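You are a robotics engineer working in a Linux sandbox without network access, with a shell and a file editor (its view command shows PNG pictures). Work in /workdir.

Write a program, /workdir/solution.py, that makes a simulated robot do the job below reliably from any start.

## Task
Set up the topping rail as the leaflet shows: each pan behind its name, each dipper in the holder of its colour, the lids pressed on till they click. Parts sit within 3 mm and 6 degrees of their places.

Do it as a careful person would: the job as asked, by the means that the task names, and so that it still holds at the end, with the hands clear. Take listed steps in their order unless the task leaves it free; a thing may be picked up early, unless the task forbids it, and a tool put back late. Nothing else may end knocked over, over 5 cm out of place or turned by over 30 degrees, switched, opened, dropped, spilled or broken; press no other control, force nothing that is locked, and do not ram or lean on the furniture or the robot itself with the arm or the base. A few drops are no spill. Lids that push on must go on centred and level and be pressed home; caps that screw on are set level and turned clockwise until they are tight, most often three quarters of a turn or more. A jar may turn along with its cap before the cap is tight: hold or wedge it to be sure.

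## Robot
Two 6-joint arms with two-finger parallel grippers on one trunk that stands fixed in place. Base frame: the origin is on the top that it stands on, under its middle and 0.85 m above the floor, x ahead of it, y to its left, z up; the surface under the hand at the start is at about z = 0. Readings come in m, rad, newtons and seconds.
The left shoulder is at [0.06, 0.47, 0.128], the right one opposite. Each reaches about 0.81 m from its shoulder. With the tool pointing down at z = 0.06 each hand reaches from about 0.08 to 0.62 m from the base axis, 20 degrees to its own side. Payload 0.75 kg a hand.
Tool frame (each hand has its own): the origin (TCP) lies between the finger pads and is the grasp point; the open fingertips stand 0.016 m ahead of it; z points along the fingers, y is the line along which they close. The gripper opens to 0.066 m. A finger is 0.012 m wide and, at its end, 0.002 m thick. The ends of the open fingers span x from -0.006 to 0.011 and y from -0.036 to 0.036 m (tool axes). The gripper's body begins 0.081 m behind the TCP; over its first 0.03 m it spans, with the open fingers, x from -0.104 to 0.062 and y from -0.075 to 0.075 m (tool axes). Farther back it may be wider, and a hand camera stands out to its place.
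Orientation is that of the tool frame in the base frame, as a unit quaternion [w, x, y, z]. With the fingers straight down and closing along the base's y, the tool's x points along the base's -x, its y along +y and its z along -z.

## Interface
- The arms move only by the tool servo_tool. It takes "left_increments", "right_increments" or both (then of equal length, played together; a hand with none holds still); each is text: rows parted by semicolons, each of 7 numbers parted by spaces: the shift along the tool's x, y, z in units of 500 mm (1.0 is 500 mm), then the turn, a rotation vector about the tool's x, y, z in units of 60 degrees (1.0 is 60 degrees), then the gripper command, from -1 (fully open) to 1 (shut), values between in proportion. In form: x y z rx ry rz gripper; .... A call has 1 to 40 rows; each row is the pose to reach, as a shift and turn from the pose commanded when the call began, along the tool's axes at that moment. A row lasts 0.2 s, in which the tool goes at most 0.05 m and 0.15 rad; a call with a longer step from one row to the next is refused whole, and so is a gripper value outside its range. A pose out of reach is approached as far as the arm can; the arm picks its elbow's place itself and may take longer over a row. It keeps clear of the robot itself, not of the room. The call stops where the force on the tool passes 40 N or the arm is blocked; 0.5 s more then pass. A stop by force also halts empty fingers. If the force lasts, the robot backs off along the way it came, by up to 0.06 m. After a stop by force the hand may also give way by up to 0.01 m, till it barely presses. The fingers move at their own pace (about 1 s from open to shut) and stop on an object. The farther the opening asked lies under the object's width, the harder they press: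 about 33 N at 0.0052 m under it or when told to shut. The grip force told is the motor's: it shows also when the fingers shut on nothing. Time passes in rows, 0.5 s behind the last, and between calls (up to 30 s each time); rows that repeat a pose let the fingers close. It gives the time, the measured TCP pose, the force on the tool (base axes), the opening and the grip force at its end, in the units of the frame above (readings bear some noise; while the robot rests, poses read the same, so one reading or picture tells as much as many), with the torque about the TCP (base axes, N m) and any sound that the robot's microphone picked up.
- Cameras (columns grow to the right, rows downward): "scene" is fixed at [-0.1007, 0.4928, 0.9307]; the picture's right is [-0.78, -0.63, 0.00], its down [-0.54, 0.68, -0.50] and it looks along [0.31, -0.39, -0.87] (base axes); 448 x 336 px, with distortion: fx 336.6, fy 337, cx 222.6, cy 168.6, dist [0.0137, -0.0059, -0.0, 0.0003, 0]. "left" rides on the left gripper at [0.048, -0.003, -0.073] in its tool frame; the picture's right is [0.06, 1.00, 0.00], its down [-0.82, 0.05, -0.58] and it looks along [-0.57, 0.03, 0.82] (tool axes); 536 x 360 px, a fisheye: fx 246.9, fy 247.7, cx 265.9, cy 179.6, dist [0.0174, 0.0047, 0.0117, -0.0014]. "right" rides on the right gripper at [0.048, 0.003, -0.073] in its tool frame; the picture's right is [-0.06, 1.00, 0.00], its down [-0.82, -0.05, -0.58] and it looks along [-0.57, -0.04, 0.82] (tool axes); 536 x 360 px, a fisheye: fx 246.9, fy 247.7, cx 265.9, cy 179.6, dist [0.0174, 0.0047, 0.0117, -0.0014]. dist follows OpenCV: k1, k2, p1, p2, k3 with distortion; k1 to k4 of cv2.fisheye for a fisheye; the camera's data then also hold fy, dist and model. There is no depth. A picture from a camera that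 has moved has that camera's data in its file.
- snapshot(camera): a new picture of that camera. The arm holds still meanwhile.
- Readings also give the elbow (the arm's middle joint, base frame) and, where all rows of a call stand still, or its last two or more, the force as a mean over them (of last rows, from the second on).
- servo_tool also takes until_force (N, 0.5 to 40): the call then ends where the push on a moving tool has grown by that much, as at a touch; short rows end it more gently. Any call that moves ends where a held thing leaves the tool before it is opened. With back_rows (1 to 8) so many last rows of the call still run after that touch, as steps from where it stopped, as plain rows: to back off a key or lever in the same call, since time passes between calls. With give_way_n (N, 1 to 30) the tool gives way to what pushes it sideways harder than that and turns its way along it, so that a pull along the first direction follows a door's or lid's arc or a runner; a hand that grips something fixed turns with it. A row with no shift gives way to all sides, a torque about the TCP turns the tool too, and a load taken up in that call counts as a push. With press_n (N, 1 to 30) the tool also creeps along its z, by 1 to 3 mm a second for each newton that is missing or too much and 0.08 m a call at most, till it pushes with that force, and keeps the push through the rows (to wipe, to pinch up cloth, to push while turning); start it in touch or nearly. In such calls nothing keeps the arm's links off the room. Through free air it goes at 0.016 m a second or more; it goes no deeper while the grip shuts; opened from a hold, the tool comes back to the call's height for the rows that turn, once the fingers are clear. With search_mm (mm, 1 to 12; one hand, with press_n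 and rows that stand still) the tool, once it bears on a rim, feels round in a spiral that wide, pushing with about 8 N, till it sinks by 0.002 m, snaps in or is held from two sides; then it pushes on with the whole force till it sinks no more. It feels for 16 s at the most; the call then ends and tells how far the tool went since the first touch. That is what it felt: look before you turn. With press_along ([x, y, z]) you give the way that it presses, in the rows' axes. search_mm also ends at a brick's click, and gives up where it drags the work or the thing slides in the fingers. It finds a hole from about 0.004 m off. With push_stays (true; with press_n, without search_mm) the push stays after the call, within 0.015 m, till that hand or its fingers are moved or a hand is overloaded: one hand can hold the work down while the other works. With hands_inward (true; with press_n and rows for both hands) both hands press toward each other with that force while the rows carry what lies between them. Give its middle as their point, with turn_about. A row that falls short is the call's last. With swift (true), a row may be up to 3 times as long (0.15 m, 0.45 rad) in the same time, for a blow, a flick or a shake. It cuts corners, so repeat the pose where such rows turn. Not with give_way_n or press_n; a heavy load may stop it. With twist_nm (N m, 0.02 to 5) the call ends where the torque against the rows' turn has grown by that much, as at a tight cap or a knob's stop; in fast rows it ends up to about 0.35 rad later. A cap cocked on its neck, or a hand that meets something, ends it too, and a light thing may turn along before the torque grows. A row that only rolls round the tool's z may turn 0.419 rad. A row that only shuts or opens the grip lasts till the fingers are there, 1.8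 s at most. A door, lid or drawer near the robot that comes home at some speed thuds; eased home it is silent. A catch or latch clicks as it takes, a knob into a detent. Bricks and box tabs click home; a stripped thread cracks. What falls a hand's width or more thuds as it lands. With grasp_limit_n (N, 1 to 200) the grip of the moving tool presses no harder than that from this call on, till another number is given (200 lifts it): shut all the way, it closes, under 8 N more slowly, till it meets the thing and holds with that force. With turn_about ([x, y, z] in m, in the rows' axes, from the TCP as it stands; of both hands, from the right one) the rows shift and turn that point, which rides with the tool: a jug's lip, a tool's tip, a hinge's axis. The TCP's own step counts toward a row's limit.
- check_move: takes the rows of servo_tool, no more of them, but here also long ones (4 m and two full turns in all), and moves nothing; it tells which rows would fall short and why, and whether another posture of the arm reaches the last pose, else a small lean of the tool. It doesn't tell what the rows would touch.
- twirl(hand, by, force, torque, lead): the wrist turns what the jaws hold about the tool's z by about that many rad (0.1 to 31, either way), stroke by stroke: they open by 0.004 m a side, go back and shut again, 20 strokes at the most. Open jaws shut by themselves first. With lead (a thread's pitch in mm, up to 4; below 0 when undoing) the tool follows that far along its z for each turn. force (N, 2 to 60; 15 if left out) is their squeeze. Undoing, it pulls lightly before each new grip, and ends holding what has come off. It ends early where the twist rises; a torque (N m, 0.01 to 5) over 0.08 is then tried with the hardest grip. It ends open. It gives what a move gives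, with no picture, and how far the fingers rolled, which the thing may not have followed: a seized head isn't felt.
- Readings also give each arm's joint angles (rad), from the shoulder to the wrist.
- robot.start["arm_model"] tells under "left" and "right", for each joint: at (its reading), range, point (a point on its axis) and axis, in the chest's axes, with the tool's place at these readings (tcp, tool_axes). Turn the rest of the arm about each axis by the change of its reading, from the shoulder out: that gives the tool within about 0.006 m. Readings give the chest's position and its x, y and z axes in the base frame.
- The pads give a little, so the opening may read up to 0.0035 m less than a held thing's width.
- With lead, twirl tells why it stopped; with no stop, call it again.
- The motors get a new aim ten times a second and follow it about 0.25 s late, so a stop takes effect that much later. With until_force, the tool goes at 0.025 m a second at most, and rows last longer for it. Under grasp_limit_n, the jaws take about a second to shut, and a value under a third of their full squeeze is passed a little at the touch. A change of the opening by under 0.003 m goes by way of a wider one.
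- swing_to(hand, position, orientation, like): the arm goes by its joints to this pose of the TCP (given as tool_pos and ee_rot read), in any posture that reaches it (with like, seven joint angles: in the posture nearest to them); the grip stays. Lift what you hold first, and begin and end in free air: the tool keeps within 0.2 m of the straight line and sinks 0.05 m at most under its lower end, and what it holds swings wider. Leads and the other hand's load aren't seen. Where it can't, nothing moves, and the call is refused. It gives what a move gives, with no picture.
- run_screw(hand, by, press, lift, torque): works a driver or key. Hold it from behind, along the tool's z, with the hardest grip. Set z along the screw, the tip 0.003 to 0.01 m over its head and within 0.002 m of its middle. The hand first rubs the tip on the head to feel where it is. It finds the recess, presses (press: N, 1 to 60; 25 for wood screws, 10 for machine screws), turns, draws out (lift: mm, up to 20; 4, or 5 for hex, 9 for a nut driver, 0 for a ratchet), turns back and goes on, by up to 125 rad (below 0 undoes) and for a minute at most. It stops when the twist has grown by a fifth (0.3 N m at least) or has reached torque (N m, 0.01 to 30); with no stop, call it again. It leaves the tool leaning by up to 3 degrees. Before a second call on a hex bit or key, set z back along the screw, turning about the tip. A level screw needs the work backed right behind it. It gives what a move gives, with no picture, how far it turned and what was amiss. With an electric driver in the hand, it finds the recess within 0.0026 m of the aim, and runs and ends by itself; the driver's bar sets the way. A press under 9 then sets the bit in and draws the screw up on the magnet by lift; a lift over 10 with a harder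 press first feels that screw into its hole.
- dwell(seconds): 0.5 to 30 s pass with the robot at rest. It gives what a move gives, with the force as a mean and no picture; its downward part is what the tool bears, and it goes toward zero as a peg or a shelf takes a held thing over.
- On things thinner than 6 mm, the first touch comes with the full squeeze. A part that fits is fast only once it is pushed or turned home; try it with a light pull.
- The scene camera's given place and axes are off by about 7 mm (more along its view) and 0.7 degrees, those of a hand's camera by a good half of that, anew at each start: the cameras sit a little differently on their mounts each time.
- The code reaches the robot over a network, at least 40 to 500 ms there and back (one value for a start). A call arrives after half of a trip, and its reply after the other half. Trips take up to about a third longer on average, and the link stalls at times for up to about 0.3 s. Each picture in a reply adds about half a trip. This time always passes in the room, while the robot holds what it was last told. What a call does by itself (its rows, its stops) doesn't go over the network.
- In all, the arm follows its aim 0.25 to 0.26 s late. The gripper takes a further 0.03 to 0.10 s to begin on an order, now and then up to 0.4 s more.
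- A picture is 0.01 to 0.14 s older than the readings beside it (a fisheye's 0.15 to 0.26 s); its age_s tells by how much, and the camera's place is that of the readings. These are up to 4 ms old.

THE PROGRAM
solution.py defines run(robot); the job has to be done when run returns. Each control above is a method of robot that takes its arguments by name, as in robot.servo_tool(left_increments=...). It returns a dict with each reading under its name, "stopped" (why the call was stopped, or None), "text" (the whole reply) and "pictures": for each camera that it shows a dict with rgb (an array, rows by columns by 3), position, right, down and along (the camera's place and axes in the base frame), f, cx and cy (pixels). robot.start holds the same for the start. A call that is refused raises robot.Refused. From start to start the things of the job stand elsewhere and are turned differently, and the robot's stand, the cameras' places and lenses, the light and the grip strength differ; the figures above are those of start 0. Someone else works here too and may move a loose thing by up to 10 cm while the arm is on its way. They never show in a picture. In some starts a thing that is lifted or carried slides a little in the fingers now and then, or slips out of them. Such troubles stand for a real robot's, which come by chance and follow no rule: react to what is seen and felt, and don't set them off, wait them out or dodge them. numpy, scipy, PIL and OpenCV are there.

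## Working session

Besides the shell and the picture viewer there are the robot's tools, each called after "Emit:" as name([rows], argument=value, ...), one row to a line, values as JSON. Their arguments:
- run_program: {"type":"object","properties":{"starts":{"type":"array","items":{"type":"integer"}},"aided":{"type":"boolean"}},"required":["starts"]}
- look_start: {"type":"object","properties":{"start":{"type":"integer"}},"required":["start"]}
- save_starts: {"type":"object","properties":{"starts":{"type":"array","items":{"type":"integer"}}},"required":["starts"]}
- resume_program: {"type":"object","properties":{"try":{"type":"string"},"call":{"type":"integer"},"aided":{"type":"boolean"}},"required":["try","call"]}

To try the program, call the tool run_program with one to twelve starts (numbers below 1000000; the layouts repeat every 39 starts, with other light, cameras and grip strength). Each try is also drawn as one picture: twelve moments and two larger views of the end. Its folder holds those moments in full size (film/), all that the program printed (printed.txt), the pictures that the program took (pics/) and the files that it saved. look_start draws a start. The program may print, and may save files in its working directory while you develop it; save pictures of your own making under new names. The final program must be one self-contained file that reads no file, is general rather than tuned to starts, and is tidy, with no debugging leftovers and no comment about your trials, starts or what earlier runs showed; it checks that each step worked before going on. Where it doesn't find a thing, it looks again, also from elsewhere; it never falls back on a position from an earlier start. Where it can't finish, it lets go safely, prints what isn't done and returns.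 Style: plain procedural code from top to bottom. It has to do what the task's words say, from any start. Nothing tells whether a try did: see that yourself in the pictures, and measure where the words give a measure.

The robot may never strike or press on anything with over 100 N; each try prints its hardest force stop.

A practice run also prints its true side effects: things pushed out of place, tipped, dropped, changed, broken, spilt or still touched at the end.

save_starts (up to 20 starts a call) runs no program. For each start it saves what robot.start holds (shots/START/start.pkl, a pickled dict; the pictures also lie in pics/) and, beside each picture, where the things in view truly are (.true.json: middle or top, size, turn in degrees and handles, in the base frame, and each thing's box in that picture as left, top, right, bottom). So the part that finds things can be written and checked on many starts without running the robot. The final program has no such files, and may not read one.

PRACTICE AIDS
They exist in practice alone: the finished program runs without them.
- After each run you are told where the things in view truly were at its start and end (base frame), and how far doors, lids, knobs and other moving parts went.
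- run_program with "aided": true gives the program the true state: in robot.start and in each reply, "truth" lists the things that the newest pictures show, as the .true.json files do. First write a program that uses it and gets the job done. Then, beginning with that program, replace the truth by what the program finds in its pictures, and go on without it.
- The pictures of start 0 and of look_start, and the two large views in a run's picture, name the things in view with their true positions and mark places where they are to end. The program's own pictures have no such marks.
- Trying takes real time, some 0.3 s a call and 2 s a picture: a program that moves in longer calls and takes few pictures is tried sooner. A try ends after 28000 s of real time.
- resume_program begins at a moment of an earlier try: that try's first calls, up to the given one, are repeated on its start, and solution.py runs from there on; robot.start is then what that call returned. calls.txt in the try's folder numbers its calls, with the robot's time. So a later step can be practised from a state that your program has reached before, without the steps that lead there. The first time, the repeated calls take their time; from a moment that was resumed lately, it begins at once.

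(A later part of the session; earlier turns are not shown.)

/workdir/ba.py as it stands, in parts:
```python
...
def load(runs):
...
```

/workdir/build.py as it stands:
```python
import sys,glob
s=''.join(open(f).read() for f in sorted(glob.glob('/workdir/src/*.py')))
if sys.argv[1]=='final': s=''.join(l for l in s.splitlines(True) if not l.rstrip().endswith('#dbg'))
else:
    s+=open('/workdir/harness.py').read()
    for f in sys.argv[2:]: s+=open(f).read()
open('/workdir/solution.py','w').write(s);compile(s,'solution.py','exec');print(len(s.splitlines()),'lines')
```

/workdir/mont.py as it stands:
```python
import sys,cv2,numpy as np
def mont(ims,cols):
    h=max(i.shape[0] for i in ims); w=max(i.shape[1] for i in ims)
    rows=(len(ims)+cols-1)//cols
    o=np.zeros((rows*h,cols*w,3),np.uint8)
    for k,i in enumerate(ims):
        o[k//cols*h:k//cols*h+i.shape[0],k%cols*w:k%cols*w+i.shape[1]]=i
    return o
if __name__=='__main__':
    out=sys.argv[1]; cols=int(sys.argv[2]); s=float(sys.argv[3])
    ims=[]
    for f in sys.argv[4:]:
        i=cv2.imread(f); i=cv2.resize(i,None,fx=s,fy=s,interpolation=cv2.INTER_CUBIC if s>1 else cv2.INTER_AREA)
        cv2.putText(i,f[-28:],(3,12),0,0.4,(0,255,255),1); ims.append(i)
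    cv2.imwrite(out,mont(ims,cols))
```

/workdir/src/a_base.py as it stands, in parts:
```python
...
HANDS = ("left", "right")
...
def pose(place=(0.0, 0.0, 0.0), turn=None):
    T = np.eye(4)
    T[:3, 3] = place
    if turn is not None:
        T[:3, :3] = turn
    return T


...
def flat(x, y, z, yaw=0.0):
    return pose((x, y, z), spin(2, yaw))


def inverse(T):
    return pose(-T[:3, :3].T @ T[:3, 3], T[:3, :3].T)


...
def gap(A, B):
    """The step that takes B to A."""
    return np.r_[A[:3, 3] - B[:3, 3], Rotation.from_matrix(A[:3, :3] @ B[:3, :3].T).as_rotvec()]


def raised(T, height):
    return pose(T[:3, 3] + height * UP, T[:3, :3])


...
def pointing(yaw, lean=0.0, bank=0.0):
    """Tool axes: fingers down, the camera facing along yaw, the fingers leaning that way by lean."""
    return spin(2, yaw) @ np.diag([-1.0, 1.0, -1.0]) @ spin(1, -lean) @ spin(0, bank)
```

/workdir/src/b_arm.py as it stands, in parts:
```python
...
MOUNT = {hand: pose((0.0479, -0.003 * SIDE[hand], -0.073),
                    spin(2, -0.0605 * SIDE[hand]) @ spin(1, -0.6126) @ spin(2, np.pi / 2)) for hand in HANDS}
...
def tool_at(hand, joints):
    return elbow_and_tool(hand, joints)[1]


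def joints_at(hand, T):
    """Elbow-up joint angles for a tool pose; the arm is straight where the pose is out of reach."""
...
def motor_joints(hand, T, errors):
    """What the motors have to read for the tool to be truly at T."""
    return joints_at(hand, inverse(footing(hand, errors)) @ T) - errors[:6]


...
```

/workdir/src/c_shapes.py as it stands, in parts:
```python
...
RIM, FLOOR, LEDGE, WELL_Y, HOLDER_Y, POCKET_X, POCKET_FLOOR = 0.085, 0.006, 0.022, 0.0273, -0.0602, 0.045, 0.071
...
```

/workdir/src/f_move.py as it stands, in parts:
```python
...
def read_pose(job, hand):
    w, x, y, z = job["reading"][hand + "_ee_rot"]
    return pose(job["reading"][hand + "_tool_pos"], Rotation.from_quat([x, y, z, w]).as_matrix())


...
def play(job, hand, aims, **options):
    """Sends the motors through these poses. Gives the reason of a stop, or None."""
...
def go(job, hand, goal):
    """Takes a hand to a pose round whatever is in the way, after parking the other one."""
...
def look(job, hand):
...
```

```bash
cd /workdir; grep -v "cand\|settle\|^left_\|^right_\|^chest\|joints allow\|stops so far\|^rail " runs/011_start4/notes.txt | cut -c1-150 | sed -n '/plan pan/,$p' | grep -v "^locate" | head -130
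```

```text
plan pan [0.4 0.3 0.4 0.4 0.3 0.4 0.4 0.4 0.6]
MOVE pan left call 250 [238.2 441.6   5.5] to [ 0.  27.3 34. ] tool [39.3 -8.8 60. ] [-0.   0.4 -0.9]
shut 0.0097 32.9
line up 0 [  1.1   1.  -43.8 -14.4  -3.4  -4.1]
line up 1 [  0.6  -0.9   2.6 -25.7 -17.3  -9.4]
line up 2 [  0.6   0.4  -0.6   0.5 -10.2   6.4]
line up 3 [ -0.8  -1.6   5.1   9.8 -23.4  -4.4]
line up 4 [ 0.6  0.6  1.1  8.7 -6.7  1.4]
line up 5 [1.2 1.6 1.6 6.1 1.7 4.3]
down [-0.3  0.6 -1.5  0.6  6.4  2.1] [3.6, -9.7, 11.4] None
let go chest axes: [[1.0, 0.0, 0.0], [0.0, 1.0, 0.0], [0.0, 0.0, 1.0]]
RESULT pan [0.7 0.6 1.4 3.5 0.8 1.4]
plan pan [0.4 0.6 0.4 0.6]
MOVE pan left call 307 [395.  303.7   5.7] to [-90.5  27.3  34. ] tool [ 2.5 49.3 60. ] [ 0.  0. -1.]
shut 0.0101 33.1
line up 0 [  0.6  -0.1 -58.9  -1.3   3.3  -5.5]
line up 1 [-0.8  0.9  1.4  9.3  7.6 -2.5]
line up 2 [ 1.6 -0.8  3.2 -8.6 -4.1  0.6]
line up 3 [ 0.   0.   0.8  1.6 -0.4  1. ]
down [-0.1  0.8  1.1 -1.4 -0.4 -0.2] [1.8, -1.2, 7.2] None
let go chest axes: [[1.0, 0.0, 0.0], [0.0, 1.0, 0.0], [0.0, 0.0, 1.0]]
RESULT pan [  0.3   0.1   0.7 -29.4   3.4  -3.4]
plan pan [0.6]
MOVE pan left call 346 [393.  434.2   6.1] to [90.5 27.3 34. ] tool [ 8.8 49.3 60. ] [-0.4  0.  -0.9]
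shut 0.0101 32.9
line up 0 [ -0.6   1.  -63.1  -1.9  -6.5  -5.4]
line up 1 [  0.6  -0.8   5.5  -4.1 -10.5  -0.6]
line up 2 [ 0.1 -1.4  2.3 -3.   4.7  5.7]
line up 3 [ 0.6 -2.6  2.3 -6.4 -8.5 -8. ]
line up 4 [  1.1  -0.9   7.8 -13.9   2.5  -6.5]
line up 5 [-0.4  0.3 -0.   2.6 -1.7 -1.8]
down [-0.9  1.2  1.   1.3 11.7 -3.3] [0.8, 1.3, 5.9] None
let go chest axes: [[1.0, 0.0, 0.0], [0.0, 1.0, 0.0], [0.0, 0.0, 1.0]]
RESULT pan [  0.9   1.2  -3.4 -80.7   6.   -8. ]
plan lid [1.2 0.3 0.  1.3 0.3 0.  1.3 0.3 0.1]
MOVE lid right call 402 [ 434.9 -232.7    6.5] to [90.5 27.3 81. ] tool [ 0.   2.5 28. ] [ 0.  0. -1.]
shut 0.013 32.6
line up 0 [  2.8  -1.6 -21.6  20.8  -2.8  -5.5]
line up 1 [ 0.7 -0.1  3.  -3.9 38.1  1. ]
line up 2 [ 1.8  0.9  2.2  7.1 -6.3 -3.4]
line up 3 [ -0.3   0.6   1.5   2.9 -27.3   0.5]
line up 4 [-0.  -1.   3.  -4.  25.2 -3.8]
line up 5 [-0.3  0.1  2.8  2.2 32.2  0.4]
down [ -0.2  -2.5  -5.2 -11.5  10.5   1.9] [4.8, 6.0, 19.0] None
press [-0.3 -0.9 -3.  -5.5  6.8 -2.2] time: 698.2
press [-0.2 -1.  -0.8 -7.7  8.7 -4. ] time: 699.5
press [ -0.6  -1.2  -0.  -11.8   8.4  -5.9] time: 700.9
let go xes: [[1.0, 0.0, 0.0002], [0.0, 1.0, 0.0], [-0.0002, 0.0, 1.0]]
RESULT lid [ 0.1  1.1  1.   1.7 -0.5  9.5]
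plan lid [1.2 0.3 1.3 0.3]
MOVE lid right call 470 [ 283.8 -370.7    6.5] to [ 0.  27.3 81. ] tool [ 8.8  0.  28. ] [-0.4  0.  -0.9]
shut 0.0389 33.0
line up 0 [  2.6  -2.8 -24.4  78.4  -5.5 -19. ]
line up 1 [ 0.6  0.2  4.9 39.6  3.5 -2.2]
line up 2 [  0.3  -0.2   4.3 -17.8  16.4  -0.2]
line up 3 [ 1.3  0.6  6.1  4.8  2.7 -0.2]
line up 4 [-0.5  2.   5.8 16.7 -7.7 -0.5]
line up 5 [-0.4  1.4  3.1  9.  -2.6  2.8]
down [-1.  -2.2 -0.5 -2.  11.4 -5.4] [-0.5, -1.3, 8.3] None
press [  0.8   0.9  -0.5   4.1   5.7 -17. ] time: 779.1
press [ 0.  -0.5 -0.3 -1.7  5.3 -4. ] time: 780.4
press [ -0.1  -0.8  -0.2 -11.7   4.5   3.3] time: 781.8
let go chest axes: [[1.0, 0.0, 0.0], [0.0, 1.0, 0.0], [0.0, 0.0, 1.0]]
RESULT lid [ 2.4 -0.7  0.3 14.7  3.7  6.6]
plan lid [1.3]
MOVE lid right call 538 [ 441.2 -355.     7.5] to [-90.5  27.3  81. ] tool [11.4  0.  27. ] [-0.6  0.  -0.8]
shut 0.0389 33.2
line up 0 [  1.4   0.1 -21.2 -32.1   1.7  -1.9]
line up 1 [  0.3   1.    3.6 -45.4  -8.8  -2.8]
line up 2 [ 0.5  0.7  7.  16.3 -1.2 -9.4]
line up 3 [-0.2 -0.1  7.6  8.8  0.9 -2. ]
line up 4 [-0.7  1.4  6.1 12.6  4.8  1.7]
line up 5 [ -1.    0.7 -12.3 -15.9   8.4  -1.2]
down [ 0.2 -0.8 -1.4 -1.6  0.1  2.7] [15.6, 22.5, 5.5] None
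press [  0.2  -0.6  -1.3 -10.6   4.6   5.7] time: 860.2
press [  0.2  -0.9  -1.2 -18.    7.8   8.2] time: 861.5
press [  0.1  -1.1  -1.1 -25.7   9.5   5.7] time: 862.9
let go chest axes: [[1.0, 0.0, 0.0], [0.0, 1.0, 0.0], [0.0, 0.0, 1.0]]
RESULT lid [ 1.1  1.3  0.9  8.8 -3.4 12.1]
plan dipper [0.5 0.1 0.  0.5 0.1 0.  0.5 0.1 0. ]
MOVE dipper right call 603 [ 223.  -190.1    5.6] to [ 90.  -60.2  22. ] tool [  0.   19.9 108. ] [ 0.  0. -1.]
shut 0.0148 33.0
line up 0 [13.7  1.7 -7.8 12.1 -0.2 -3.9]
line up 1 [-0.2 -0.6  2.3  3.  -0.8  2.4]
line up 2 [ -0.4  -0.2   4.    0.9 -11.1   3.9]
line up 3 [-0.7  0.3  1.3  2.5  6.6 -3.5]
line up 4 [ 0.1 -0.   0.1 -0.3  0.3 -3.1]
down [-1.  -0.7 -0.7  1.8  5.9 -3.9] [5.7, 10.0, 14.3] None
let go chest axes: [[1.0, 0.0, 0.0], [0.0, 1.0, 0.0], [0.0, 0.0, 1.0]]
RESULT dipper [ 0.2  0.7 -0.7 14.4  5.8 -2.7]
plan dipper [0.5 0.1 0.5 0.1]
MOVE dipper right call 643 [ 346.7 -183.7    5.7] to [  0.  -60.2  22. ] tool [  6.6  17.4 108.4] [-0.3  0.  -1. ]
shut 0.0097 33.2
line up 0 [13.7  2.8 -9.1 16.8  9.6 -5.4]
line up 1 [-2.3  1.9  0.6 16.1  6.4 -5.7]
line up 2 [-0.4 -0.9  3.3  0.6 -4.8 -0.3]
line up 3 [ 0.1 -0.7  7.4  9.1  0.5 -2.6]
line up 4 [-0.7  0.2  5.3 13.5 -1.8 -5.9]
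line up 5 [-0.5 -1.1  1.2  0.7  2.1 -0.6]
down [-1.  -2.3 -1.  -2.8  1.6 -2.2] [6.1, 10.6, 15.2] None
let go chest axes: [[1.0, 0.0, 0.0], [0.0, 1.0, 0.0], [0.0, 0.0, 1.0]]
RESULT dipper [ 0.1  0.4  1.7 14.8 -0.8  8.8]
plan dipper [0.5]
MOVE dipper right call 702 [ 285.2 -187.     5.6] to [-90.  -60.2  22. ] tool [ 10.2  17.4 107.6] [-0.5  0.  -0.9]
shut 0.0097 33.5
line up 0 [13.2  1.6 -5.9 21.2 -0.  -7.2]
line up 1 [-0.7  1.  -0.3  3.   3.7 -2.3]
line up 2 [-0.7  0.1  4.2 10.4  5.6 -1.9]
line up 3 [-1.2  1.1  5.4 14.1 -0.5 -1. ]
line up 4 [ 2.  -0.5  8.4 10.9 -6.8 -8.4]
line up 5 [ 1.7  0.7  2.   8.4  9.2 -2. ]
down [-2.3 -1.1  1.1 -6.5 -4.8  5.2] [6.8, 13.9, 12.5] None
let go chest axes: [[1.0, 0.0, 0.0], [0.0, 1.0, 0.0], [0.0, 0.0, 1.0]]
RESULT dipper [-1.4  0.3 -1.  -7.4  7.2  1.9]
calls 763 cpu 124.108714451
```

```bash
cd /workdir; grep "^locate" runs/011_start4/notes.txt | sed -n '/pan/,$p' | awk '{printf "%s:%s:%s ", $2,$3,$4}'; echo; grep "^rail " runs/011_start4/notes.txt | awk '{printf "%s:%s ", $2,$3}'; echo; python3 - <<'E'
import pickle
L=pickle.load(open('runs/011_start4/log.pkl','rb'))
keys=set()
for n,name,k,r in L:
    keys|=set(r)
    t=r['text']
    if any(w in t for w in ('sound','click','heard','thud')): print(n,name,[l for l in t.splitlines() if any(w in l for w in ('sound','click','heard','thud'))])
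print(keys)
E
du -sh runs/011_start4
```

```text
pan:255:0.80 pan:257:0.83 pan:263:0.75 pan:266:0.74 pan:276:0.78 pan:278:0.75 pan:284:0.77 pan:290:0.76 pan:296:0.76 pan:307:0.84 pan:312:0.86 pan:314:0.86 pan:319:0.81 pan:322:0.75 pan:330:0.75 pan:336:0.78 pan:340:0.79 pan:346:0.75 pan:350:0.87 pan:352:0.88 pan:360:0.80 pan:363:0.81 pan:373:0.73 pan:379:0.73 pan:385:0.73 pan:391:0.72 pan:395:0.75 pan:402:0.80 lid:408:0.86 lid:410:0.86 lid:418:0.81 lid:420:0.74 lid:429:0.76 lid:435:0.72 lid:441:0.76 lid:447:0.75 lid:453:0.73 lid:470:0.83 lid:475:0.90 lid:478:0.89 lid:484:0.82 lid:487:0.67 lid:497:0.74 lid:503:0.84 lid:509:0.81 lid:515:0.79 lid:521:0.78 lid:538:0.84 lid:542:0.82 lid:547:0.86 lid:552:0.82 lid:556:0.66 lid:564:0.72 lid:570:0.80 lid:576:0.81 lid:582:0.82 lid:588:0.77 lid:603:0.82 dipper:607:0.77 dipper:609:0.80 dipper:616:0.70 dipper:618:0.72 dipper:626:0.72 dipper:632:0.73 dipper:635:0.75 dipper:637:0.74 dipper:643:0.75 dipper:646:0.69 dipper:648:0.72 dipper:654:0.64 dipper:656:0.71 dipper:666:0.68 dipper:672:0.71 dipper:678:0.70 dipper:684:0.69 dipper:690:0.69 dipper:702:0.67 dipper:705:0.67 dipper:707:0.73 dipper:714:0.69 dipper:716:0.64 dipper:724:0.67 dipper:730:0.70 dipper:736:0.70 dipper:742:0.67 dipper:748:0.70 dipper:760:0.71 
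98:0.81 108:0.83 114:0.84 120:0.82 126:0.82 130:0.81 136:0.83 152:0.85 161:0.84 167:0.84 175:0.88 194:0.81 202:0.81 207:0.84 213:0.84 219:0.82 225:0.82 238:0.82 266:0.73 276:0.78 278:0.79 284:0.79 290:0.79 296:0.78 307:0.82 322:0.77 330:0.86 336:0.87 340:0.87 346:0.83 363:0.75 373:0.78 379:0.78 385:0.78 391:0.78 395:0.78 402:0.78 420:0.82 429:0.83 435:0.85 441:0.86 447:0.85 453:0.85 470:0.87 487:0.80 497:0.75 503:0.76 509:0.79 515:0.79 521:0.79 538:0.83 556:0.74 564:0.77 570:0.78 576:0.77 582:0.75 588:0.73 603:0.84 618:0.79 626:0.78 632:0.77 635:0.77 637:0.78 643:0.78 656:0.76 666:0.78 672:0.77 678:0.77 684:0.76 690:0.75 702:0.76 716:0.76 724:0.80 730:0.77 736:0.77 742:0.78 748:0.79 760:0.79 
466 servo_tool ['heard: snap']
492 servo_tool ['heard: snap']
561 servo_tool ['heard: snap']
{'left_joint angles', 'left_force', 'heard', 'taken', 'right_ee_rot', 'left_finger_force', 'right_tool_pos', 'pictures', 'right_joint angles', 'right_grip_width', 'stops so far', 'right_finger_force', 'chest axes', 'left_moment', 'left_ee_rot', 'left_tool_pos', 'left_grip_width', 'stopped in row 1 (right hand)', 'chest position', 'right_mean force', "right joints allow a turn about the tool's z of", 'text', 'stopped', "left joints allow a turn about the tool's z of", 'right_force', 'truth', 'left_elbow', 'right_moment', 'right_elbow', 'left_mean force', 'time', 'arm_model'}
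73M	runs/011_start4
```

```bash
cd /workdir; awk '/MOVE pan left call 346/{f=1} /plan lid/{f=0} f' runs/011_start4/notes.txt | grep "settle\|line up" | cut -c1-120 | head -50; python3 - <<'E'
import pickle
L=pickle.load(open('runs/011_start4/log.pkl','rb'))
print(L[466][3]['heard'], L[467][3].get('heard','-'), L[466][3]['text'][-400:]); print(L[468][3].get('taken'),L[469][3].get('taken'),L[470][3].get('taken'))
E
```

```text
  settle [ 0.8  1.7  2.  12.4 -4.4  7.8]
  settle [ 1.   2.3  1.9  9.1 -3.2  1.4]
  settle [ 1.1  0.8  2.2 12.2 -0.5 -0.6]
  settle [ 1.9  0.6  2.1 10.5 -7.8 -0.5]
  settle [-2.   1.5 -1.1  5.   6.5 -0.6]
  settle [ 1.2  1.2  0.7  6.1 -0.7 -0.6]
line up 0 [ -0.6   1.  -63.1  -1.9  -6.5  -5.4]
  settle [  0.3  -0.2   7.7 -14.3  -0.9   6.7]
  settle [  0.7   0.1   4.9 -13.1  -4.6  -3.9]
  settle [-0.1  0.6  4.  -5.7 -4.5  3.3]
  settle [-0.8 -0.3  1.5 -0.1  1.6 -8.4]
  settle [ -0.2  -2.5   4.4 -11.5  -3.5  -7.3]
  settle [ 1.1 -1.8  5.3 -9.9 -5.9  1.9]
  settle [ 1.2 -0.1  2.5 -7.  -0.7 -0.7]
  settle [ 1.1  0.4  2.  -5.6 -2.1 -0.3]
  settle [ 0.8 -0.4  5.5 -2.8 -6.1 -5.4]
line up 1 [  0.6  -0.8   5.5  -4.1 -10.5  -0.6]
  settle [  0.8  -2.3   5.9 -15.9  -4.1  -1.3]
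  settle [-0.  -0.3  2.9 -8.7  0.3 -0.8]
  settle [-0.   1.2  1.1 -0.   1.2  3.4]
  settle [ 0.1 -1.4  2.6 -4.6 -5.1 -5.5]
  settle [-0.  -1.6  2.5 -5.5  1.2  3.3]
line up 2 [ 0.1 -1.4  2.3 -3.   4.7  5.7]
  settle [  0.6  -1.    6.2 -13.4  -3.    1.7]
  settle [ 0.1  0.7  2.9 -6.5 -5.6 -3.4]
  settle [-0.5  1.5  3.  -3.4  1.4  2.2]
  settle [  0.7  -2.2   8.5 -14.7  -4.4   1.9]
  settle [ 0.3 -2.6  2.8 -9.2 -5.  -0.7]
line up 3 [ 0.6 -2.6  2.3 -6.4 -8.5 -8. ]
  settle [  0.8  -1.    5.5 -12.3  -4.1  -0.2]
  settle [-0.6  1.3  1.2 -0.8  2.3  2.8]
  settle [ 0.3  0.3  3.1 -6.4 -3.8  1.3]
  settle [ 0.2  0.1  3.4 -6.4 -3.8  1.2]
  settle [ 0.7 -1.5  7.3 -9.5 -4.7 -3.1]
line up 4 [  1.1  -0.9   7.8 -13.9   2.5  -6.5]
  settle [  1.1  -1.8   4.5 -15.9  -2.   -0. ]
  settle [ 0.4 -0.7  1.7 -2.9 -5.4  5.1]
  settle [-0.4  0.   0.2 -2.8 -3.5  0.4]
line up 5 [-0.4  0.3 -0.   2.6 -1.7 -1.8]
  settle [-0.3 -0.5  0.7 -5.9  7.2  9.5]
  settle [-0.1  0.5 -0.1  1.1 -3.1 -4.2]
snap - ent: [0.35, -0.11, 0.02]
right_grip_width: 0.013
right_finger_force: 33.1
right_joint angles: [0.925, 0.677, 0.0, 0.949, 0.028, 1.566, -2.342]
right_elbow: [0.201, -0.283, 0.3239]
right joints allow a turn about the tool's z of: [5.411, -0.698]
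chest position: [0.0, -0.0, 0.1281]
chest axes: [[1.0, 0.0, 0.0002], [0.0, 1.0, 0.0], [-0.0002, 0.0, 1.0]]
heard: snap
stops so far: 1, the hardest at 40 N
None None 
```

```bash
cd /workdir; cat exp5.py; cat > jl.py <<'E'
from lib import *
def jlog(run):
    L=pickle.load(open(f'runs/{run}/log.pkl','rb'));job={'reading':dict(L[0][3])};aim={h:read_pose(job,h) for h in HANDS};out=[]
    for n,name,k,r in L[1:]:
        job['reading'].update(r)
        for h in HANDS:
            if h+'_increments' in k:
                rows=np.array([[float(v) for v in row.split()] for row in k[h+'_increments'].split(';')])
                A=[aim[h]@pose(x[:3]*.5,Rotation.from_rotvec(np.radians(x[3:6]*60)).as_matrix()) for x in rows];aim[h]=A[-1]
                if r['stopped']: aim[h]=read_pose(job,h)
                out.append(dict(n=n,h=h,kind='move',aim=joints_at(h,aim[h]),rows=len(rows),q=joints_at(h,read_pose(job,h)),qr=np.array(r[h+'_joint angles'])[[0,1,3,4,5,6]],F=np.array(r[h+'_force']),t=r['time'],w=r[h+'_grip_width'],aims=[joints_at(h,a) for a in A],heard=r.get('heard')))
            if name=='snapshot' and k['camera']==h:
                p=r['pictures'][h];l,_,rr=np.linalg.svd(np.c_[p["right"], p["down"], p["along"]])
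                out.append(dict(n=n,h=h,kind='snap',aim=joints_at(h,aim[h]),q=joints_at(h,pose(p["position"], l @ rr) @ inverse(MOUNT[h]))))
    return out
if __name__=='__main__':
    np.set_printoptions(precision=1,formatter={'float':lambda v:'%5.1f'%v})
    O=[o for o in jlog(sys.argv[1]) if int(sys.argv[2])<=o['n']<=int(sys.argv[3])];ref=O[-1]['q'];print(ref)
    for o in O: print(o['n'],o['kind'],o.get('rows',' '),'aim',(o['aim']-ref)*1e3,'q',(o['q']-ref)*1e3,'pull',(o['aim']-o['q'])*1e3,o.get('F',''))
E
python3 jl.py 011_start4 363 396
```

```text
def run(robot):
    e=E(robot);rng=np.random.default_rng(2);out=[]
    def step(h,q,hold,tag):
        p,R=fk(h,q);r=goj(e,h,p,R,hold=hold);out.append((tag,h,q.copy(),ik(h,*e.pose(h)),joints(r,h),r['time'],r[h+'_force']))
    try:
        for h,p,R in (('left',[.33,.1,.2],down(20)),('right',[.3,-.3,.2],down(-30,15))):
            q=ik(h,p,R);step(h,q,2,'go')
            for k in range(3):
                r=robot.dwell(seconds=1);e.log('dw',r);out.append(('dwell',h,q.copy(),ik(h,*e.pose(h)),joints(r,h),r['time'],r[h+'_force']))
            for s in (1,-1):
                for k in range(14):
                    q=q+s*np.array([.002,.002,.002,.004,.004,.004]);step(h,q,0,'ramp')
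            for k in range(25):
                q1=q+rng.normal(size=6)*[.008,.008,.008,.015,.015,.015];step(h,q1,int(rng.integers(3)),'rand')
            for k in range(6):
                q1=q+rng.normal(size=6)*.03;p0,R0=e.cmd[h];rows=[]
                for a in (0,1,-.75,.55,-.4,.25,-.15,0):
                    a,B=fk(h,q1+a*np.array([.02,.02,-.02,.03,.03,.03]));rows.append(np.r_[R0.T@(a-p0)/0.5,Rot.from_matrix(R0.T@B).as_rotvec()/np.radians(60),-1])
                try: r=robot.servo_tool(**{h+'_increments':';'.join(' '.join('%.5f'%v for v in row) for row in rows)})
                except robot.Refused: continue
                e.cmd[h]=fk(h,q1);e.log('d',r);out.append(('dither',h,q1,ik(h,*e.pose(h)),joints(r,h),r['time'],r[h+'_force']))
                pic=robot.snapshot(camera=h)['pictures'][h];out.append(('pic',h,{k:v for k,v in pic.items() if k!='rgb'}))
            goj(e,h,[.3,-.3*SIGN[h],.25],down(0))
    finally:
        pickle.dump(out,open('fr.pkl','wb'))
[  1.0   0.6   1.2   0.2   1.0   2.5]
363 snap   aim [ -3.3 -37.2 -186.0 -10.0 219.4  57.2] q [  1.4 -27.1 -205.2 -18.8 231.8  70.7] pull [ -4.7 -10.1  19.2   8.7 -12.4 -13.6] 
364 move 1 aim [  4.7 -46.5 -159.1 -22.3 197.8  48.3] q [  0.8 -24.7 -178.5 -22.6 214.3  52.7] pull [  3.9 -21.9  19.4   0.3 -16.5  -4.4] [  6.0 -10.8   1.8]
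365 move 1 aim [ -0.1 -56.6 -185.0 -17.5 208.9  63.6] q [  2.0 -25.5 -186.0 -23.6 220.6  67.1] pull [ -2.1 -31.1   1.1   6.1 -11.8  -3.5] [  4.5  -8.2  -3.1]
366 move 1 aim [ -2.9 -65.9 -175.4 -11.7 203.5  54.8] q [ -1.2 -25.5 -187.1 -15.8 217.9  55.1] pull [ -1.7 -40.3  11.7   4.1 -14.4  -0.3] [ 10.7 -19.2   0.0]
367 move 1 aim [  0.3 -71.5 -171.6 -22.3 200.9  63.6] q [ -0.9 -36.2 -176.2 -21.7 207.0  65.4] pull [  1.2 -35.3   4.5  -0.6  -6.1  -1.7] [ 13.9 -21.2   1.3]
368 move 5 aim [ -1.0  -6.4 -11.4   3.8  28.1   7.6] q [ -2.7 -11.7  -9.6  -2.2  34.0  15.9] pull [  1.7   5.3  -1.8   6.0  -6.0  -8.3] [  0.7  -1.2   3.3]
369 move 1 aim [  3.8 -20.8 -21.0   9.4  30.3  -0.4] q [ -2.1  -9.7  -9.6   4.3  34.3   5.3] pull [  5.8 -11.1 -11.4   5.1  -4.1  -5.7] [ -4.5   8.9  -6.6]
370 move 1 aim [  2.7 -24.5 -29.9   3.4  31.2  13.6] q [  1.2 -10.4 -17.2  -1.5  35.6  13.1] pull [  1.5 -14.2 -12.8   4.8  -4.4   0.5] [  1.8  -1.5  -2.8]
371 move 1 aim [ -1.0 -27.6 -31.3   8.3  31.0   7.6] q [  1.0  -9.3 -20.4   0.6  37.4  12.6] pull [ -2.0 -18.3 -10.9   7.7  -6.4  -5.0] [ -3.3   4.3  -5.6]
372 move 1 aim [ -3.8 -31.7 -11.5  11.2  28.1   2.9] q [ -1.6  -9.3  -7.6   6.8  24.4  10.6] pull [ -2.2 -22.4  -3.9   4.4   3.7  -7.7] [  8.7 -14.2  -0.6]
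373 snap   aim [ -3.8 -31.7 -11.5  11.2  28.1   2.9] q [  0.8 -10.2  -5.6   6.3  22.5  11.2] pull [ -4.6 -21.6  -5.9   4.9   5.5  -8.2] 
374 move 1 aim [  5.5 -38.4 -18.5  -4.8  32.4  18.6] q [  1.1 -11.0  -7.9  -7.3  31.7  18.2] pull [  4.5 -27.5 -10.7   2.5   0.7   0.5] [  0.5   1.9  -8.5]
375 move 1 aim [  0.7 -43.5 -25.4   1.6  22.3  12.6] q [  1.7 -10.5 -16.9  -7.4  31.8  18.2] pull [ -0.9 -33.1  -8.5   9.1  -9.5  -5.6] [  0.6  -1.0  -7.1]
376 move 1 aim [ -0.7 -49.1  -7.7   8.2  19.3   8.0] q [  1.3 -11.1 -19.5  -0.9  28.6  11.0] pull [ -2.0 -38.0  11.9   9.2  -9.4  -3.0] [  9.3 -18.2  -2.5]
377 move 1 aim [ -1.7 -52.5  -2.8  -0.4  22.9  18.6] q [ -1.1 -15.5  -8.1  -0.2  27.2  17.7] pull [ -0.7 -36.9   5.3  -0.3  -4.3   1.0] [  9.5 -16.6  -4.8]
378 move 1 aim [  5.5 -22.5 -17.3  -1.8  29.5  12.6] q [ -0.5 -16.4  -7.3  -3.1  26.7   9.1] pull [  6.1  -6.1  -9.9   1.3   2.8   3.5] [ -4.2   6.5  -2.6]
379 snap   aim [  5.5 -22.5 -17.3  -1.8  29.5  12.6] q [  3.0 -15.6  -8.4  -4.9  26.2  12.4] pull [  2.6  -6.8  -8.8   3.2   3.3   0.3] 
380 move 1 aim [  6.1  -6.2 -30.5   0.8  38.1  23.0] q [  1.2  -4.7 -17.9  -5.3  37.1  18.5] pull [  4.9  -1.4 -12.5   6.1   1.1   4.5] [ -8.9  15.8  -5.1]
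381 move 1 aim [  0.7 -20.5 -33.1   5.5  29.6  21.1] q [  0.8  -3.8 -28.5  -1.5  41.1  24.0] pull [ -0.1 -16.7  -4.6   7.0 -11.6  -2.9] [ -2.1   4.4  -4.3]
382 move 1 aim [ -0.0 -30.0 -14.5  -0.1  23.7  14.8] q [  1.4  -3.3 -28.6  -3.4  35.6  17.3] pull [ -1.4 -26.7  14.1   3.2 -11.9  -2.6] [  6.1 -10.5  -1.6]
383 move 1 aim [ -1.4 -40.0  -6.5   2.7  30.2  17.6] q [ -0.0  -5.8  -8.6  -3.3  31.3  15.1] pull [ -1.3 -34.2   2.2   6.0  -1.1   2.5] [ 11.6 -19.8  -3.2]
384 move 1 aim [  1.1 -47.4 -24.1   5.5  36.8  23.0] q [ -2.0 -13.9 -12.7  -1.0  38.7  17.2] pull [  3.1 -33.6 -11.4   6.5  -1.9   5.8] [  5.4  -7.9  -5.7]
385 snap   aim [  1.1 -47.4 -24.1   5.5  36.8  23.0] q [  1.5 -14.8 -10.8  -2.7  36.1  20.2] pull [ -0.4 -32.7 -13.3   8.2   0.7   2.9] 
386 move 1 aim [  6.0  -4.6 -34.7  -6.9  35.9  10.8] q [  1.7  -4.6 -19.9  -6.9  39.7  14.3] pull [  4.3  -0.1 -14.8  -0.1  -3.8  -3.5] [ -7.9  14.3  -3.4]
387 move 1 aim [  1.2 -19.0 -38.1  -2.1  32.1   7.8] q [  1.2  -5.0 -30.6  -4.8  38.7   9.7] pull [  0.0 -14.0  -7.5   2.6  -6.6  -1.9] [ -6.7  10.1  -6.1]
388 move 1 aim [  0.4 -25.5 -17.0  -0.3  33.5  11.7] q [  1.1  -3.8 -27.9  -3.3  42.3  12.0] pull [ -0.7 -21.7  10.9   3.0  -8.7  -0.3] [  2.4  -3.6  -2.8]
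389 move 1 aim [ -0.3 -33.2 -12.4  -2.5  29.2  12.4] q [  0.7  -4.0 -26.4  -3.0  41.2  11.2] pull [ -1.0 -29.1  14.0   0.5 -11.9   1.2] [  8.3 -13.1  -1.6]
390 move 1 aim [  1.6 -40.6  -9.3  -3.5  26.0  13.2] q [  0.7  -6.4 -10.0  -4.0  29.4  13.2] pull [  0.9 -34.2   0.6   0.5  -3.4   0.0] [ 12.3 -19.8  -1.9]
391 snap   aim [  1.6 -40.6  -9.3  -3.5  26.0  13.2] q [  4.2  -6.4  -8.8  -6.4  27.8  15.5] pull [ -2.7 -34.3  -0.5   2.9  -1.8  -2.3] 
392 move 1 aim [ -3.2 -46.3 -25.9   9.3  42.1   0.0] q [ -1.8  -7.7 -18.9  -0.1  46.2   6.5] pull [ -1.5 -38.6  -7.0   9.5  -4.1  -6.5] [  2.1  -2.8 -10.1]
393 move 1 aim [ -5.6 -48.3 -29.6  18.2  34.9  -5.9] q [ -5.9  -9.6 -21.7  14.3  44.5  -6.9] pull [  0.4 -38.7  -7.9   3.9  -9.6   1.0] [  1.9  -4.1  -9.6]
394 move 1 aim [  1.6 -48.3 -30.5   4.5  31.1   6.0] q [ -5.3  -8.1 -29.4  10.0  47.8   0.6] pull [  6.9 -40.2  -1.2  -5.5 -16.8   5.4] [  3.8  -4.0  -7.5]
395 snap   aim [  1.6 -48.3 -30.5   4.5  31.1   6.0] q [ -0.9 -10.1 -25.6   6.6  39.6   7.0] pull [  2.5 -38.3  -4.9  -2.1  -8.5  -1.0] 
396 move 4 aim [  3.3   5.4   5.0   7.4  -4.9  -6.1] q [  0.0   0.0   0.0   0.0   0.0   0.0] pull [  3.3   5.4   5.0   7.4  -4.9  -6.1] [  0.8   1.3   5.9]
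```

```bash
cd /workdir; cat > t.py <<'E'
import pickle,numpy as np
np.set_printoptions(precision=1,formatter={'float':lambda v:'%5.1f'%v},linewidth=200)
for s in (0,7,13):
    O=pickle.load(open(f'runs/008_start{s}/fr.pkl','rb'))
    for h in ('left','right'):
        for tag in ('rand','dither'):
            E=np.array([o[2]-o[3] for o in O if o[0]==tag and o[1]==h])*1e3
            if len(E): print(s,h,tag,len(E),'mean',E.mean(0),'sd',E.std(0))
O=pickle.load(open(f'runs/008_start0/fr.pkl','rb'));R=[o for o in O if o[0] in('ramp','dwell') and o[1]=='left']
for o in R: print(o[0],(o[2]-R[0][2])*1e3,(o[3]-R[0][2])*1e3,(o[4]-R[0][2])*1e3)
E
python3 t.py
```

```text
0 left rand 25 mean [ -0.4  -4.9  -1.8   1.6  -1.1  -0.2] sd [  2.2   7.1   6.8   2.1   6.0   3.8]
0 left dither 6 mean [ -0.0  -6.9   0.0   2.3  -0.5  -0.6] sd [  1.8   6.6   4.8   1.5   3.1   3.5]
0 right rand 25 mean [ -0.9   0.2  -1.3  -2.8  -0.8  -0.8] sd [  3.5   8.3   5.6   3.2   3.6   5.1]
0 right dither 6 mean [ -1.7  -0.9   0.1  -2.5   0.4  -1.2] sd [  1.7   2.4   1.7   1.7   1.5   3.1]
7 left rand 25 mean [  0.9  -2.4  -3.7  -1.8   1.9   0.9] sd [  2.4   7.5   5.2   3.5   4.1   3.4]
7 left dither 6 mean [  0.9  -1.7  -5.5  -1.5   3.2   1.9] sd [  0.9   4.4   2.1   1.0   2.5   2.1]
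7 right rand 25 mean [ -2.1  -0.6  -2.4   0.5   0.9  -2.9] sd [  3.0   6.8   6.2   3.4   4.4   5.1]
7 right dither 6 mean [ -2.8  -2.4   0.7   1.0  -0.4  -3.4] sd [  0.7   1.2   0.8   0.5   1.1   1.5]
13 left rand 25 mean [ -0.4  -5.7  -0.9   0.6   0.5  -0.6] sd [  2.9   7.7   6.9   3.1   4.7   4.0]
13 left dither 6 mean [  0.6  -9.4   3.3   1.5  -1.2   1.7] sd [  0.7   3.2   3.6   1.3   3.1   1.1]
13 right rand 25 mean [ -3.0  -0.8  -1.2   3.5   1.3  -2.7] sd [  3.2   6.3   5.7   3.4   3.6   4.7]
13 right dither 6 mean [ -2.5  -0.5  -0.2   2.4   1.0  -2.8] sd [  2.4   2.2   3.1   1.3   2.5   4.7]
dwell [  0.0   0.0   0.0   0.0   0.0   0.0] [ -6.3 -11.5  23.2   0.9  -4.5  -7.6] [ -6.4 -12.7  25.4   0.0  -5.3 -10.5]
dwell [  0.0   0.0   0.0   0.0   0.0   0.0] [ -5.6 -11.1  22.2  -0.9  -4.9  -7.0] [ -6.4 -10.7  23.4   0.0  -5.3 -10.5]
dwell [  0.0   0.0   0.0   0.0   0.0   0.0] [ -5.2 -10.8  21.4  -2.7  -5.3  -6.6] [ -6.4 -10.7  21.4   0.0  -7.3  -8.5]
ramp [  2.0   2.0   2.0   4.0   4.0   4.0] [ -0.7 -12.2  23.6  -1.8  -7.8  -2.1] [ -1.4 -10.7  21.4   0.0  -7.3  -4.5]
ramp [  4.0   4.0   4.0   8.0   8.0   8.0] [ -1.5  -7.3  19.5   6.4  -2.4   3.6] [ -1.4  -8.7  21.4   7.0  -5.3   3.5]
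ramp [  6.0   6.0   6.0  12.0  12.0  12.0] [  3.3  -3.9  21.8   6.5   0.8   8.4] [  3.6  -3.7  21.4   7.0   1.7   9.5]
ramp [  8.0   8.0   8.0  16.0  16.0  16.0] [  3.7   0.5  17.3  13.9  13.3   9.0] [  3.6  -0.7  18.4  14.0  11.7   9.5]
ramp [ 10.0  10.0  10.0  20.0  20.0  20.0] [  4.0   2.5  17.8  19.4  17.9   9.5] [  3.6   3.3  18.4  21.0  16.7   9.5]
ramp [ 12.0  12.0  12.0  24.0  24.0  24.0] [ 11.1   5.6  17.5  19.1  21.1  24.8] [ 10.6   5.3  18.4  21.0  20.7  24.5]
ramp [ 14.0  14.0  14.0  28.0  28.0  28.0] [ 10.6   6.3  16.7  26.3  24.7  24.7] [ 10.6   6.3  18.4  26.0  23.7  24.5]
ramp [ 16.0  16.0  16.0  32.0  32.0  32.0] [ 15.7   8.9  16.1  25.1  35.1  29.8] [ 15.6   8.3  18.4  26.0  34.7  28.5]
ramp [ 18.0  18.0  18.0  36.0  36.0  36.0] [ 16.9   9.5  18.1  30.9  34.9  37.5] [ 15.6  10.3  16.4  33.0  36.7  36.5]
ramp [ 20.0  20.0  20.0  40.0  40.0  40.0] [ 16.6  14.6  17.9  39.3  40.4  39.5] [ 15.6  15.3  16.4  40.0  41.7  36.5]
ramp [ 22.0  22.0  22.0  44.0  44.0  44.0] [ 23.3  15.7  18.0  38.1  42.6  44.2] [ 22.6  15.3  20.4  40.0  41.7  42.5]
ramp [ 24.0  24.0  24.0  48.0  48.0  48.0] [ 22.9  15.2  22.2  45.5  42.2  45.9] [ 22.6  15.3  21.4  47.0  43.7  45.5]
ramp [ 26.0  26.0  26.0  52.0  52.0  52.0] [ 24.5  14.4  26.6  46.1  42.8  53.8] [ 24.6  15.3  25.4  47.0  44.7  52.5]
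ramp [ 28.0  28.0  28.0  56.0  56.0  56.0] [ 24.6  20.6  24.6  52.1  54.5  52.3] [ 24.6  20.3  25.4  54.0  53.7  52.5]
ramp [ 26.0  26.0  26.0  52.0  52.0  52.0] [ 24.8  23.3  26.3  52.3  54.5  52.3] [ 24.6  24.3  25.4  54.0  55.7  52.5]
ramp [ 24.0  24.0  24.0  48.0  48.0  48.0] [ 24.6  23.9  24.0  45.0  53.1  51.9] [ 24.6  24.3  23.4  45.0  53.7  52.5]
ramp [ 22.0  22.0  22.0  44.0  44.0  44.0] [ 24.4  24.9  16.0  45.2  53.9  43.7] [ 24.6  24.3  16.4  45.0  53.7  43.5]
ramp [ 20.0  20.0  20.0  40.0  40.0  40.0] [ 21.6  24.6  15.7  46.5  46.5  42.7] [ 21.6  24.3  16.4  45.0  44.7  42.5]
ramp [ 18.0  18.0  18.0  36.0  36.0  36.0] [ 21.9  24.9  15.5  36.5  44.1  42.6] [ 21.6  24.3  16.4  37.0  43.7  42.5]
ramp [ 16.0  16.0  16.0  32.0  32.0  32.0] [ 18.0  24.6  12.0  36.0  43.5  38.7] [ 17.6  24.3  13.4  37.0  43.7  38.5]
ramp [ 14.0  14.0  14.0  28.0  28.0  28.0] [ 18.3  25.6   9.6  25.7  38.2  32.3] [ 17.6  24.3  11.4  26.0  36.7  29.5]
ramp [ 12.0  12.0  12.0  24.0  24.0  24.0] [ 15.0  25.4   9.8  25.2  29.4  28.9] [ 14.6  24.3  11.4  24.0  29.7  28.5]
ramp [ 10.0  10.0  10.0  20.0  20.0  20.0] [ 12.6  23.5  12.1  24.0  21.9  26.4] [ 12.6  24.3  11.4  24.0  23.7  24.5]
ramp [  8.0   8.0   8.0  16.0  16.0  16.0] [ 12.3  22.9  11.9  14.9  18.6  25.8] [ 12.6  24.3  11.4  16.0  18.7  24.5]
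ramp [  6.0   6.0   6.0  12.0  12.0  12.0] [  9.9  23.1   7.3  14.4  18.5  13.2] [  8.6  24.3   6.4  16.0  18.7  12.5]
ramp [  4.0   4.0   4.0   8.0   8.0   8.0] [  9.1  22.5   7.3   7.0  11.2  12.3] [  8.6  24.3   6.4   7.0  11.7  10.5]
ramp [  2.0   2.0   2.0   4.0   4.0   4.0] [  6.0  23.7   4.4   6.8   8.5   9.1] [  5.6  22.3   6.4   7.0   8.7   9.5]
ramp [  0.0   0.0   0.0   0.0   0.0   0.0] [  4.1  18.0   6.7   2.2   3.1   7.1] [  3.6  19.3   6.4   3.0   4.7   5.5]
```

```bash
cd /workdir; python3 - <<'E'
import pickle
S=pickle.load(open('runs/011_start4/states.pkl','rb'));print([(k,v[0]) for k,v in S.items() if k!='trays'])
E
cat > x1.py <<'E'
RESUME=("011_start4",360)
def resumed(job,place):
    out=[]
    def trials(hand,T,tag):
        go(job,hand,T);q=motor_joints(hand,T,job["errors"][hand])
        d=motor_joints(hand,raised(T,.012),job["errors"][hand])-q
        d=np.where(d<0,-1,1)*np.maximum(abs(d),[.014,.05,.035,.016,.025,.016])
        for name,prof in (("fast",[1,1,0]),("mid",[1,1,.66,.33,0]),("ease",[1,1,.7,.45,.27,.14,.05,0]),("slow",[1,1]+list(np.linspace(1,0,11)[1:])),("dither",[.6,.6,-.5,-.5,.4,.4,-.32,-.32,.24,.24,-.16,-.16,.08,.08,0])):
            for k in range(6):
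                play(job,hand,[tool_at(hand,q+a*d) for a in prof])
                r=joints_at(hand,read_pose(job,hand));v=look(job,hand) if k%2 else None
                out.append((tag,name,hand,q,d,r,v and v["joints"]))
    hand="left";thing=job["held"][hand]
    trials(hand,raised(job["rail"]["pose"]@place@inverse(thing["in_hand"]),.1),"far")
    trials(hand,raised(job["rail"]["pose"]@flat(-.09,WELL_Y,.04)@inverse(thing["in_hand"]),.1),"near")
    trials("right",pose((.36,-.03,.2),pointing(2.)),"right")
    pickle.dump(out,open("x.pkl","wb"))
E
python3 build.py dev x1.py
cat > t.py <<'E'
from jl import *
O=[o for o in jlog('011_start4') if o['kind']=='move']
L={n:r for n,_,_,r in pickle.load(open('runs/011_start4/log.pkl','rb'))}
X=[];Y=[]
for o in O:
    h=o['h'];T=tool_at(h,o['q']);J=np.array([gap(tool_at(h,o['q']+d),T)/1e-5 for d in 1e-5*np.eye(6)])
    Y.append(J@np.r_[o['F'],L[o['n']][h+'_moment']]);X.append(o['aim']-o['q'])
X=np.array(X);Y=np.array(Y)
for k in range(6): print(k,np.polyfit(X[:,k],Y[:,k],1),np.corrcoef(X[:,k],Y[:,k])[0,1])
for n in (464,465,466,467,468,532,533,534): print(n,L[n]['right_force'],L[n]['right_tool_pos'])
E
python3 t.py
```

```text
[(83, 'take'), (96, 'set_in'), (130, 'lined'), (136, 'take'), (149, 'set_in'), (167, 'lined'), (175, 'take'), (191, 'set_in'), (230, 'lined'), (238, 'take'), (250, 'take'), (263, 'set_in'), (301, 'lined'), (307, 'take'), (319, 'set_in'), (340, 'lined'), (346, 'take'), (360, 'set_in'), (395, 'lined'), (402, 'take'), (418, 'set_in'), (458, 'lined'), (470, 'take'), (484, 'set_in'), (526, 'lined'), (538, 'take'), (552, 'set_in'), (593, 'lined'), (603, 'take'), (616, 'set_in'), (637, 'lined'), (643, 'take'), (654, 'set_in'), (695, 'lined'), (702, 'take'), (714, 'set_in'), (753, 'lined')]
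1403 lines
0 [-7.76 -0.07] -0.045858144486349936
1 [-92.3   -0.83] -0.5021625177176643
2 [-186.33   -0.56] -0.5745964541297469
3 [-10.05   0.03] -0.29243781665833113
4 [10.61 -0.52] 0.030455337452710975
5 [-2.26  0.  ] -0.2875125322838021
464 [8.2, 10.1, 31.6] [0.3708, -0.0469, 0.1121]
465 [8.4, 9.9, 36.7] [0.3712, -0.0467, 0.1113]
466 [1.0, 0.4, 14.1] [0.3706, -0.0485, 0.1075]Traceback (most recent call last):
  File "/workdir/t.py", line 10, in <module>
    for n in (464,465,466,467,468,532,533,534): print(n,L[n]['right_force'],L[n]['right_tool_pos'])
                                                        ~~~~^^^^^^^^^^^^^^^
KeyError: 'right_force'
```

```bash
cd /workdir; cat > t.py <<'E'
import pickle,sys
L={n:r for n,_,_,r in pickle.load(open('runs/011_start4/log.pkl','rb'))}
for a,b in ((453,470),(484,499),(556,566)):
  for n in range(a,b):
    r=L[n];lid=[(t['centre'],t['tilt']) for t in r.get('truth') or [] if t['name']=='pan lid' and t['centre'][2]>.05]
    print(n,r.get('right_force'),r.get('right_tool_pos'),r.get('heard',''),lid if r['pictures'] else '')
E
python3 t.py; grep "locate lid" runs/011_start4/notes.txt | sed -n 3,20p
```

```text
453 None None  [([0.373, -0.051, 0.102], 1)]
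454 [-11.6, -16.6, -4.6] [0.3717, -0.0474, 0.1156]  
455 [13.8, 18.4, 5.3] [0.3717, -0.0471, 0.1143]  
456 [15.6, 20.7, 2.8] [0.3714, -0.047, 0.117]  
457 [9.2, 12.2, -2.8] [0.3695, -0.0497, 0.1174]  
458 [4.9, 7.0, -3.7] [0.3698, -0.048, 0.1191]  
459 [4.8, 6.0, 19.0] [0.3708, -0.0454, 0.1165]  
460 [6.3, 9.6, 17.9] [0.3708, -0.046, 0.1158]  
461 [1.6, 3.9, 15.5] [0.3709, -0.0466, 0.1147]  
462 [1.6, 3.9, 21.4] [0.3708, -0.0467, 0.1146]  
463 [4.4, 6.9, 26.5] [0.3709, -0.047, 0.1143]  
464 [8.2, 10.1, 31.6] [0.3708, -0.0469, 0.1121]  
465 [8.4, 9.9, 36.7] [0.3712, -0.0467, 0.1113]  
466 [1.0, 0.4, 14.1] [0.3706, -0.0485, 0.1075] snap 
467 None None  [([0.372, -0.052, 0.096], 0)]
468 [-6.8, -10.8, 13.1] [0.3711, -0.0532, 0.1081]  
469 [-12.5, -18.8, -6.4] [0.3724, -0.0488, 0.1614]  
484 None None  [([0.373, -0.051, 0.096], 0), ([0.285, -0.37, 0.074], 0)]
485 [-12.1, -17.2, -6.2] [0.3644, 0.0361, 0.1762]  
486 [7.6, 9.8, 3.3] [0.3663, 0.0362, 0.1433]  
487 None None  [([0.373, -0.051, 0.096], 0), ([0.367, 0.042, 0.124], 3)]
488 [14.7, 18.6, 2.1] [0.3705, 0.0315, 0.1399]  
489 [13.4, 17.7, 2.1] [0.3669, 0.0342, 0.1469]  
490 [1.4, 2.8, -7.3] [0.3681, 0.0315, 0.1477]  
491 [-10.9, -15.3, -2.4] [0.3702, 0.0326, 0.1434]  
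492 [4.8, 6.4, 9.8] [0.3686, 0.0324, 0.1156] snap 
493 [10.9, 12.0, 7.1] [0.3691, 0.0329, 0.1149]  
494 [-2.3, -4.3, -4.3] [0.3683, 0.0324, 0.1149]  
495 [-0.2, -0.5, -2.7] [0.368, 0.0322, 0.115]  
496 [2.3, 4.3, -2.9] [0.368, 0.0323, 0.1153]  
497 None None  [([0.373, -0.051, 0.096], 0), ([0.369, 0.039, 0.097], 0)]
498 [13.3, 17.8, -1.0] [0.3694, 0.0332, 0.1156]  
556 None None  [([0.373, -0.051, 0.096], 0), ([0.365, 0.13, 0.12], 3), ([0.368, 0.037, 0.096], 0)]
557 [-7.4, -12.0, -2.3] [0.3664, 0.1218, 0.14]  
558 [-11.7, -18.1, -4.4] [0.3653, 0.1235, 0.1475]  
559 [12.8, 19.6, 7.5] [0.366, 0.1238, 0.1165]  
560 [8.2, 13.5, 3.6] [0.3659, 0.1238, 0.1165]  
561 [11.8, 18.0, 5.7] [0.3649, 0.1215, 0.1156] snap 
562 [15.6, 23.5, 6.9] [0.3647, 0.1213, 0.1155]  
563 [-11.6, -20.5, 2.0] [0.365, 0.1219, 0.1154]  
564 None None  [([0.373, -0.051, 0.096], 0), ([0.366, 0.13, 0.096], 0), ([0.368, 0.037, 0.096], 0)]
565 [-11.5, -18.1, -1.1] [0.366, 0.1237, 0.1155]  
locate lid 418 0.81 [-0.9 -0.1  0.8 -1.8 -5.  -1.4] [ 432.1 -233.8   51.2]
locate lid 420 0.74 [-0.2 -0.1  0.6  3.7 -4.6 -1.3] [365.2 -49.6 111.6]
locate lid 429 0.76 [  0.4   0.   -1.2   3.8 -34.4  -2. ] [368.4 -50.5  87.5]
locate lid 435 0.72 [-0.   0.  -0.2  3.  -1.   0.3] [366.1 -51.8  88.2]
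locate lid 441 0.76 [-0.2  0.1  1.   2.8 29.3 -0.9] [367.9 -51.2  89.2]
locate lid 447 0.75 [  0.2   0.1  -1.1   7.6 -26.2   2.6] [368.9 -49.6  87.4]
locate lid 453 0.73 [  1.    0.1  -1.2   2.1 -30.8  -3. ] [369.7 -50.9  87.7]
locate lid 470 0.83 [ 1.1 -0.1  1.  -0.5 -1.7  9.5] [369.5 -50.7  82.3]
locate lid 475 0.90 [-0.2  0.2 -0.7 -3.7 -6.7 -3. ] [ 283.6 -370.5    5.8]
locate lid 478 0.89 [-0.   0.1  0.4 -2.7 -5.1 -0.4] [ 283.6 -370.4    6.2]
locate lid 484 0.82 [-0.2 -0.2  0.  18.  -0.6 -4.6] [ 281.4 -369.9   59.8]
locate lid 487 0.67 [ -0.5  -1.3  -1.  -66.8   7.8   6.6] [362.5  40.3 114.2]
locate lid 497 0.74 [  0.1  -0.3  -1.6 -28.5  -4.    0.4] [364.8  38.7  85.4]
locate lid 503 0.84 [  0.5   0.9  -2.4  21.9 -13.6  -4.7] [365.7  40.5  86.5]
locate lid 509 0.81 [ 0.3  0.2 -0.8  7.5 -8.6 -2.2] [364.5  39.2  84.8]
locate lid 515 0.79 [-0.2 -0.1  0.6 -1.6  6.5  3. ] [365.9  37.4  84.7]
locate lid 521 0.78 [ 0.1  0.  -0.2 -1.4 -4.9 -1.9] [365.9  38.3  87.5]
locate lid 538 0.84 [ -0.6  -2.4   0.3   4.1 -14.6   6.6] [365.1  37.3  82.3]
```

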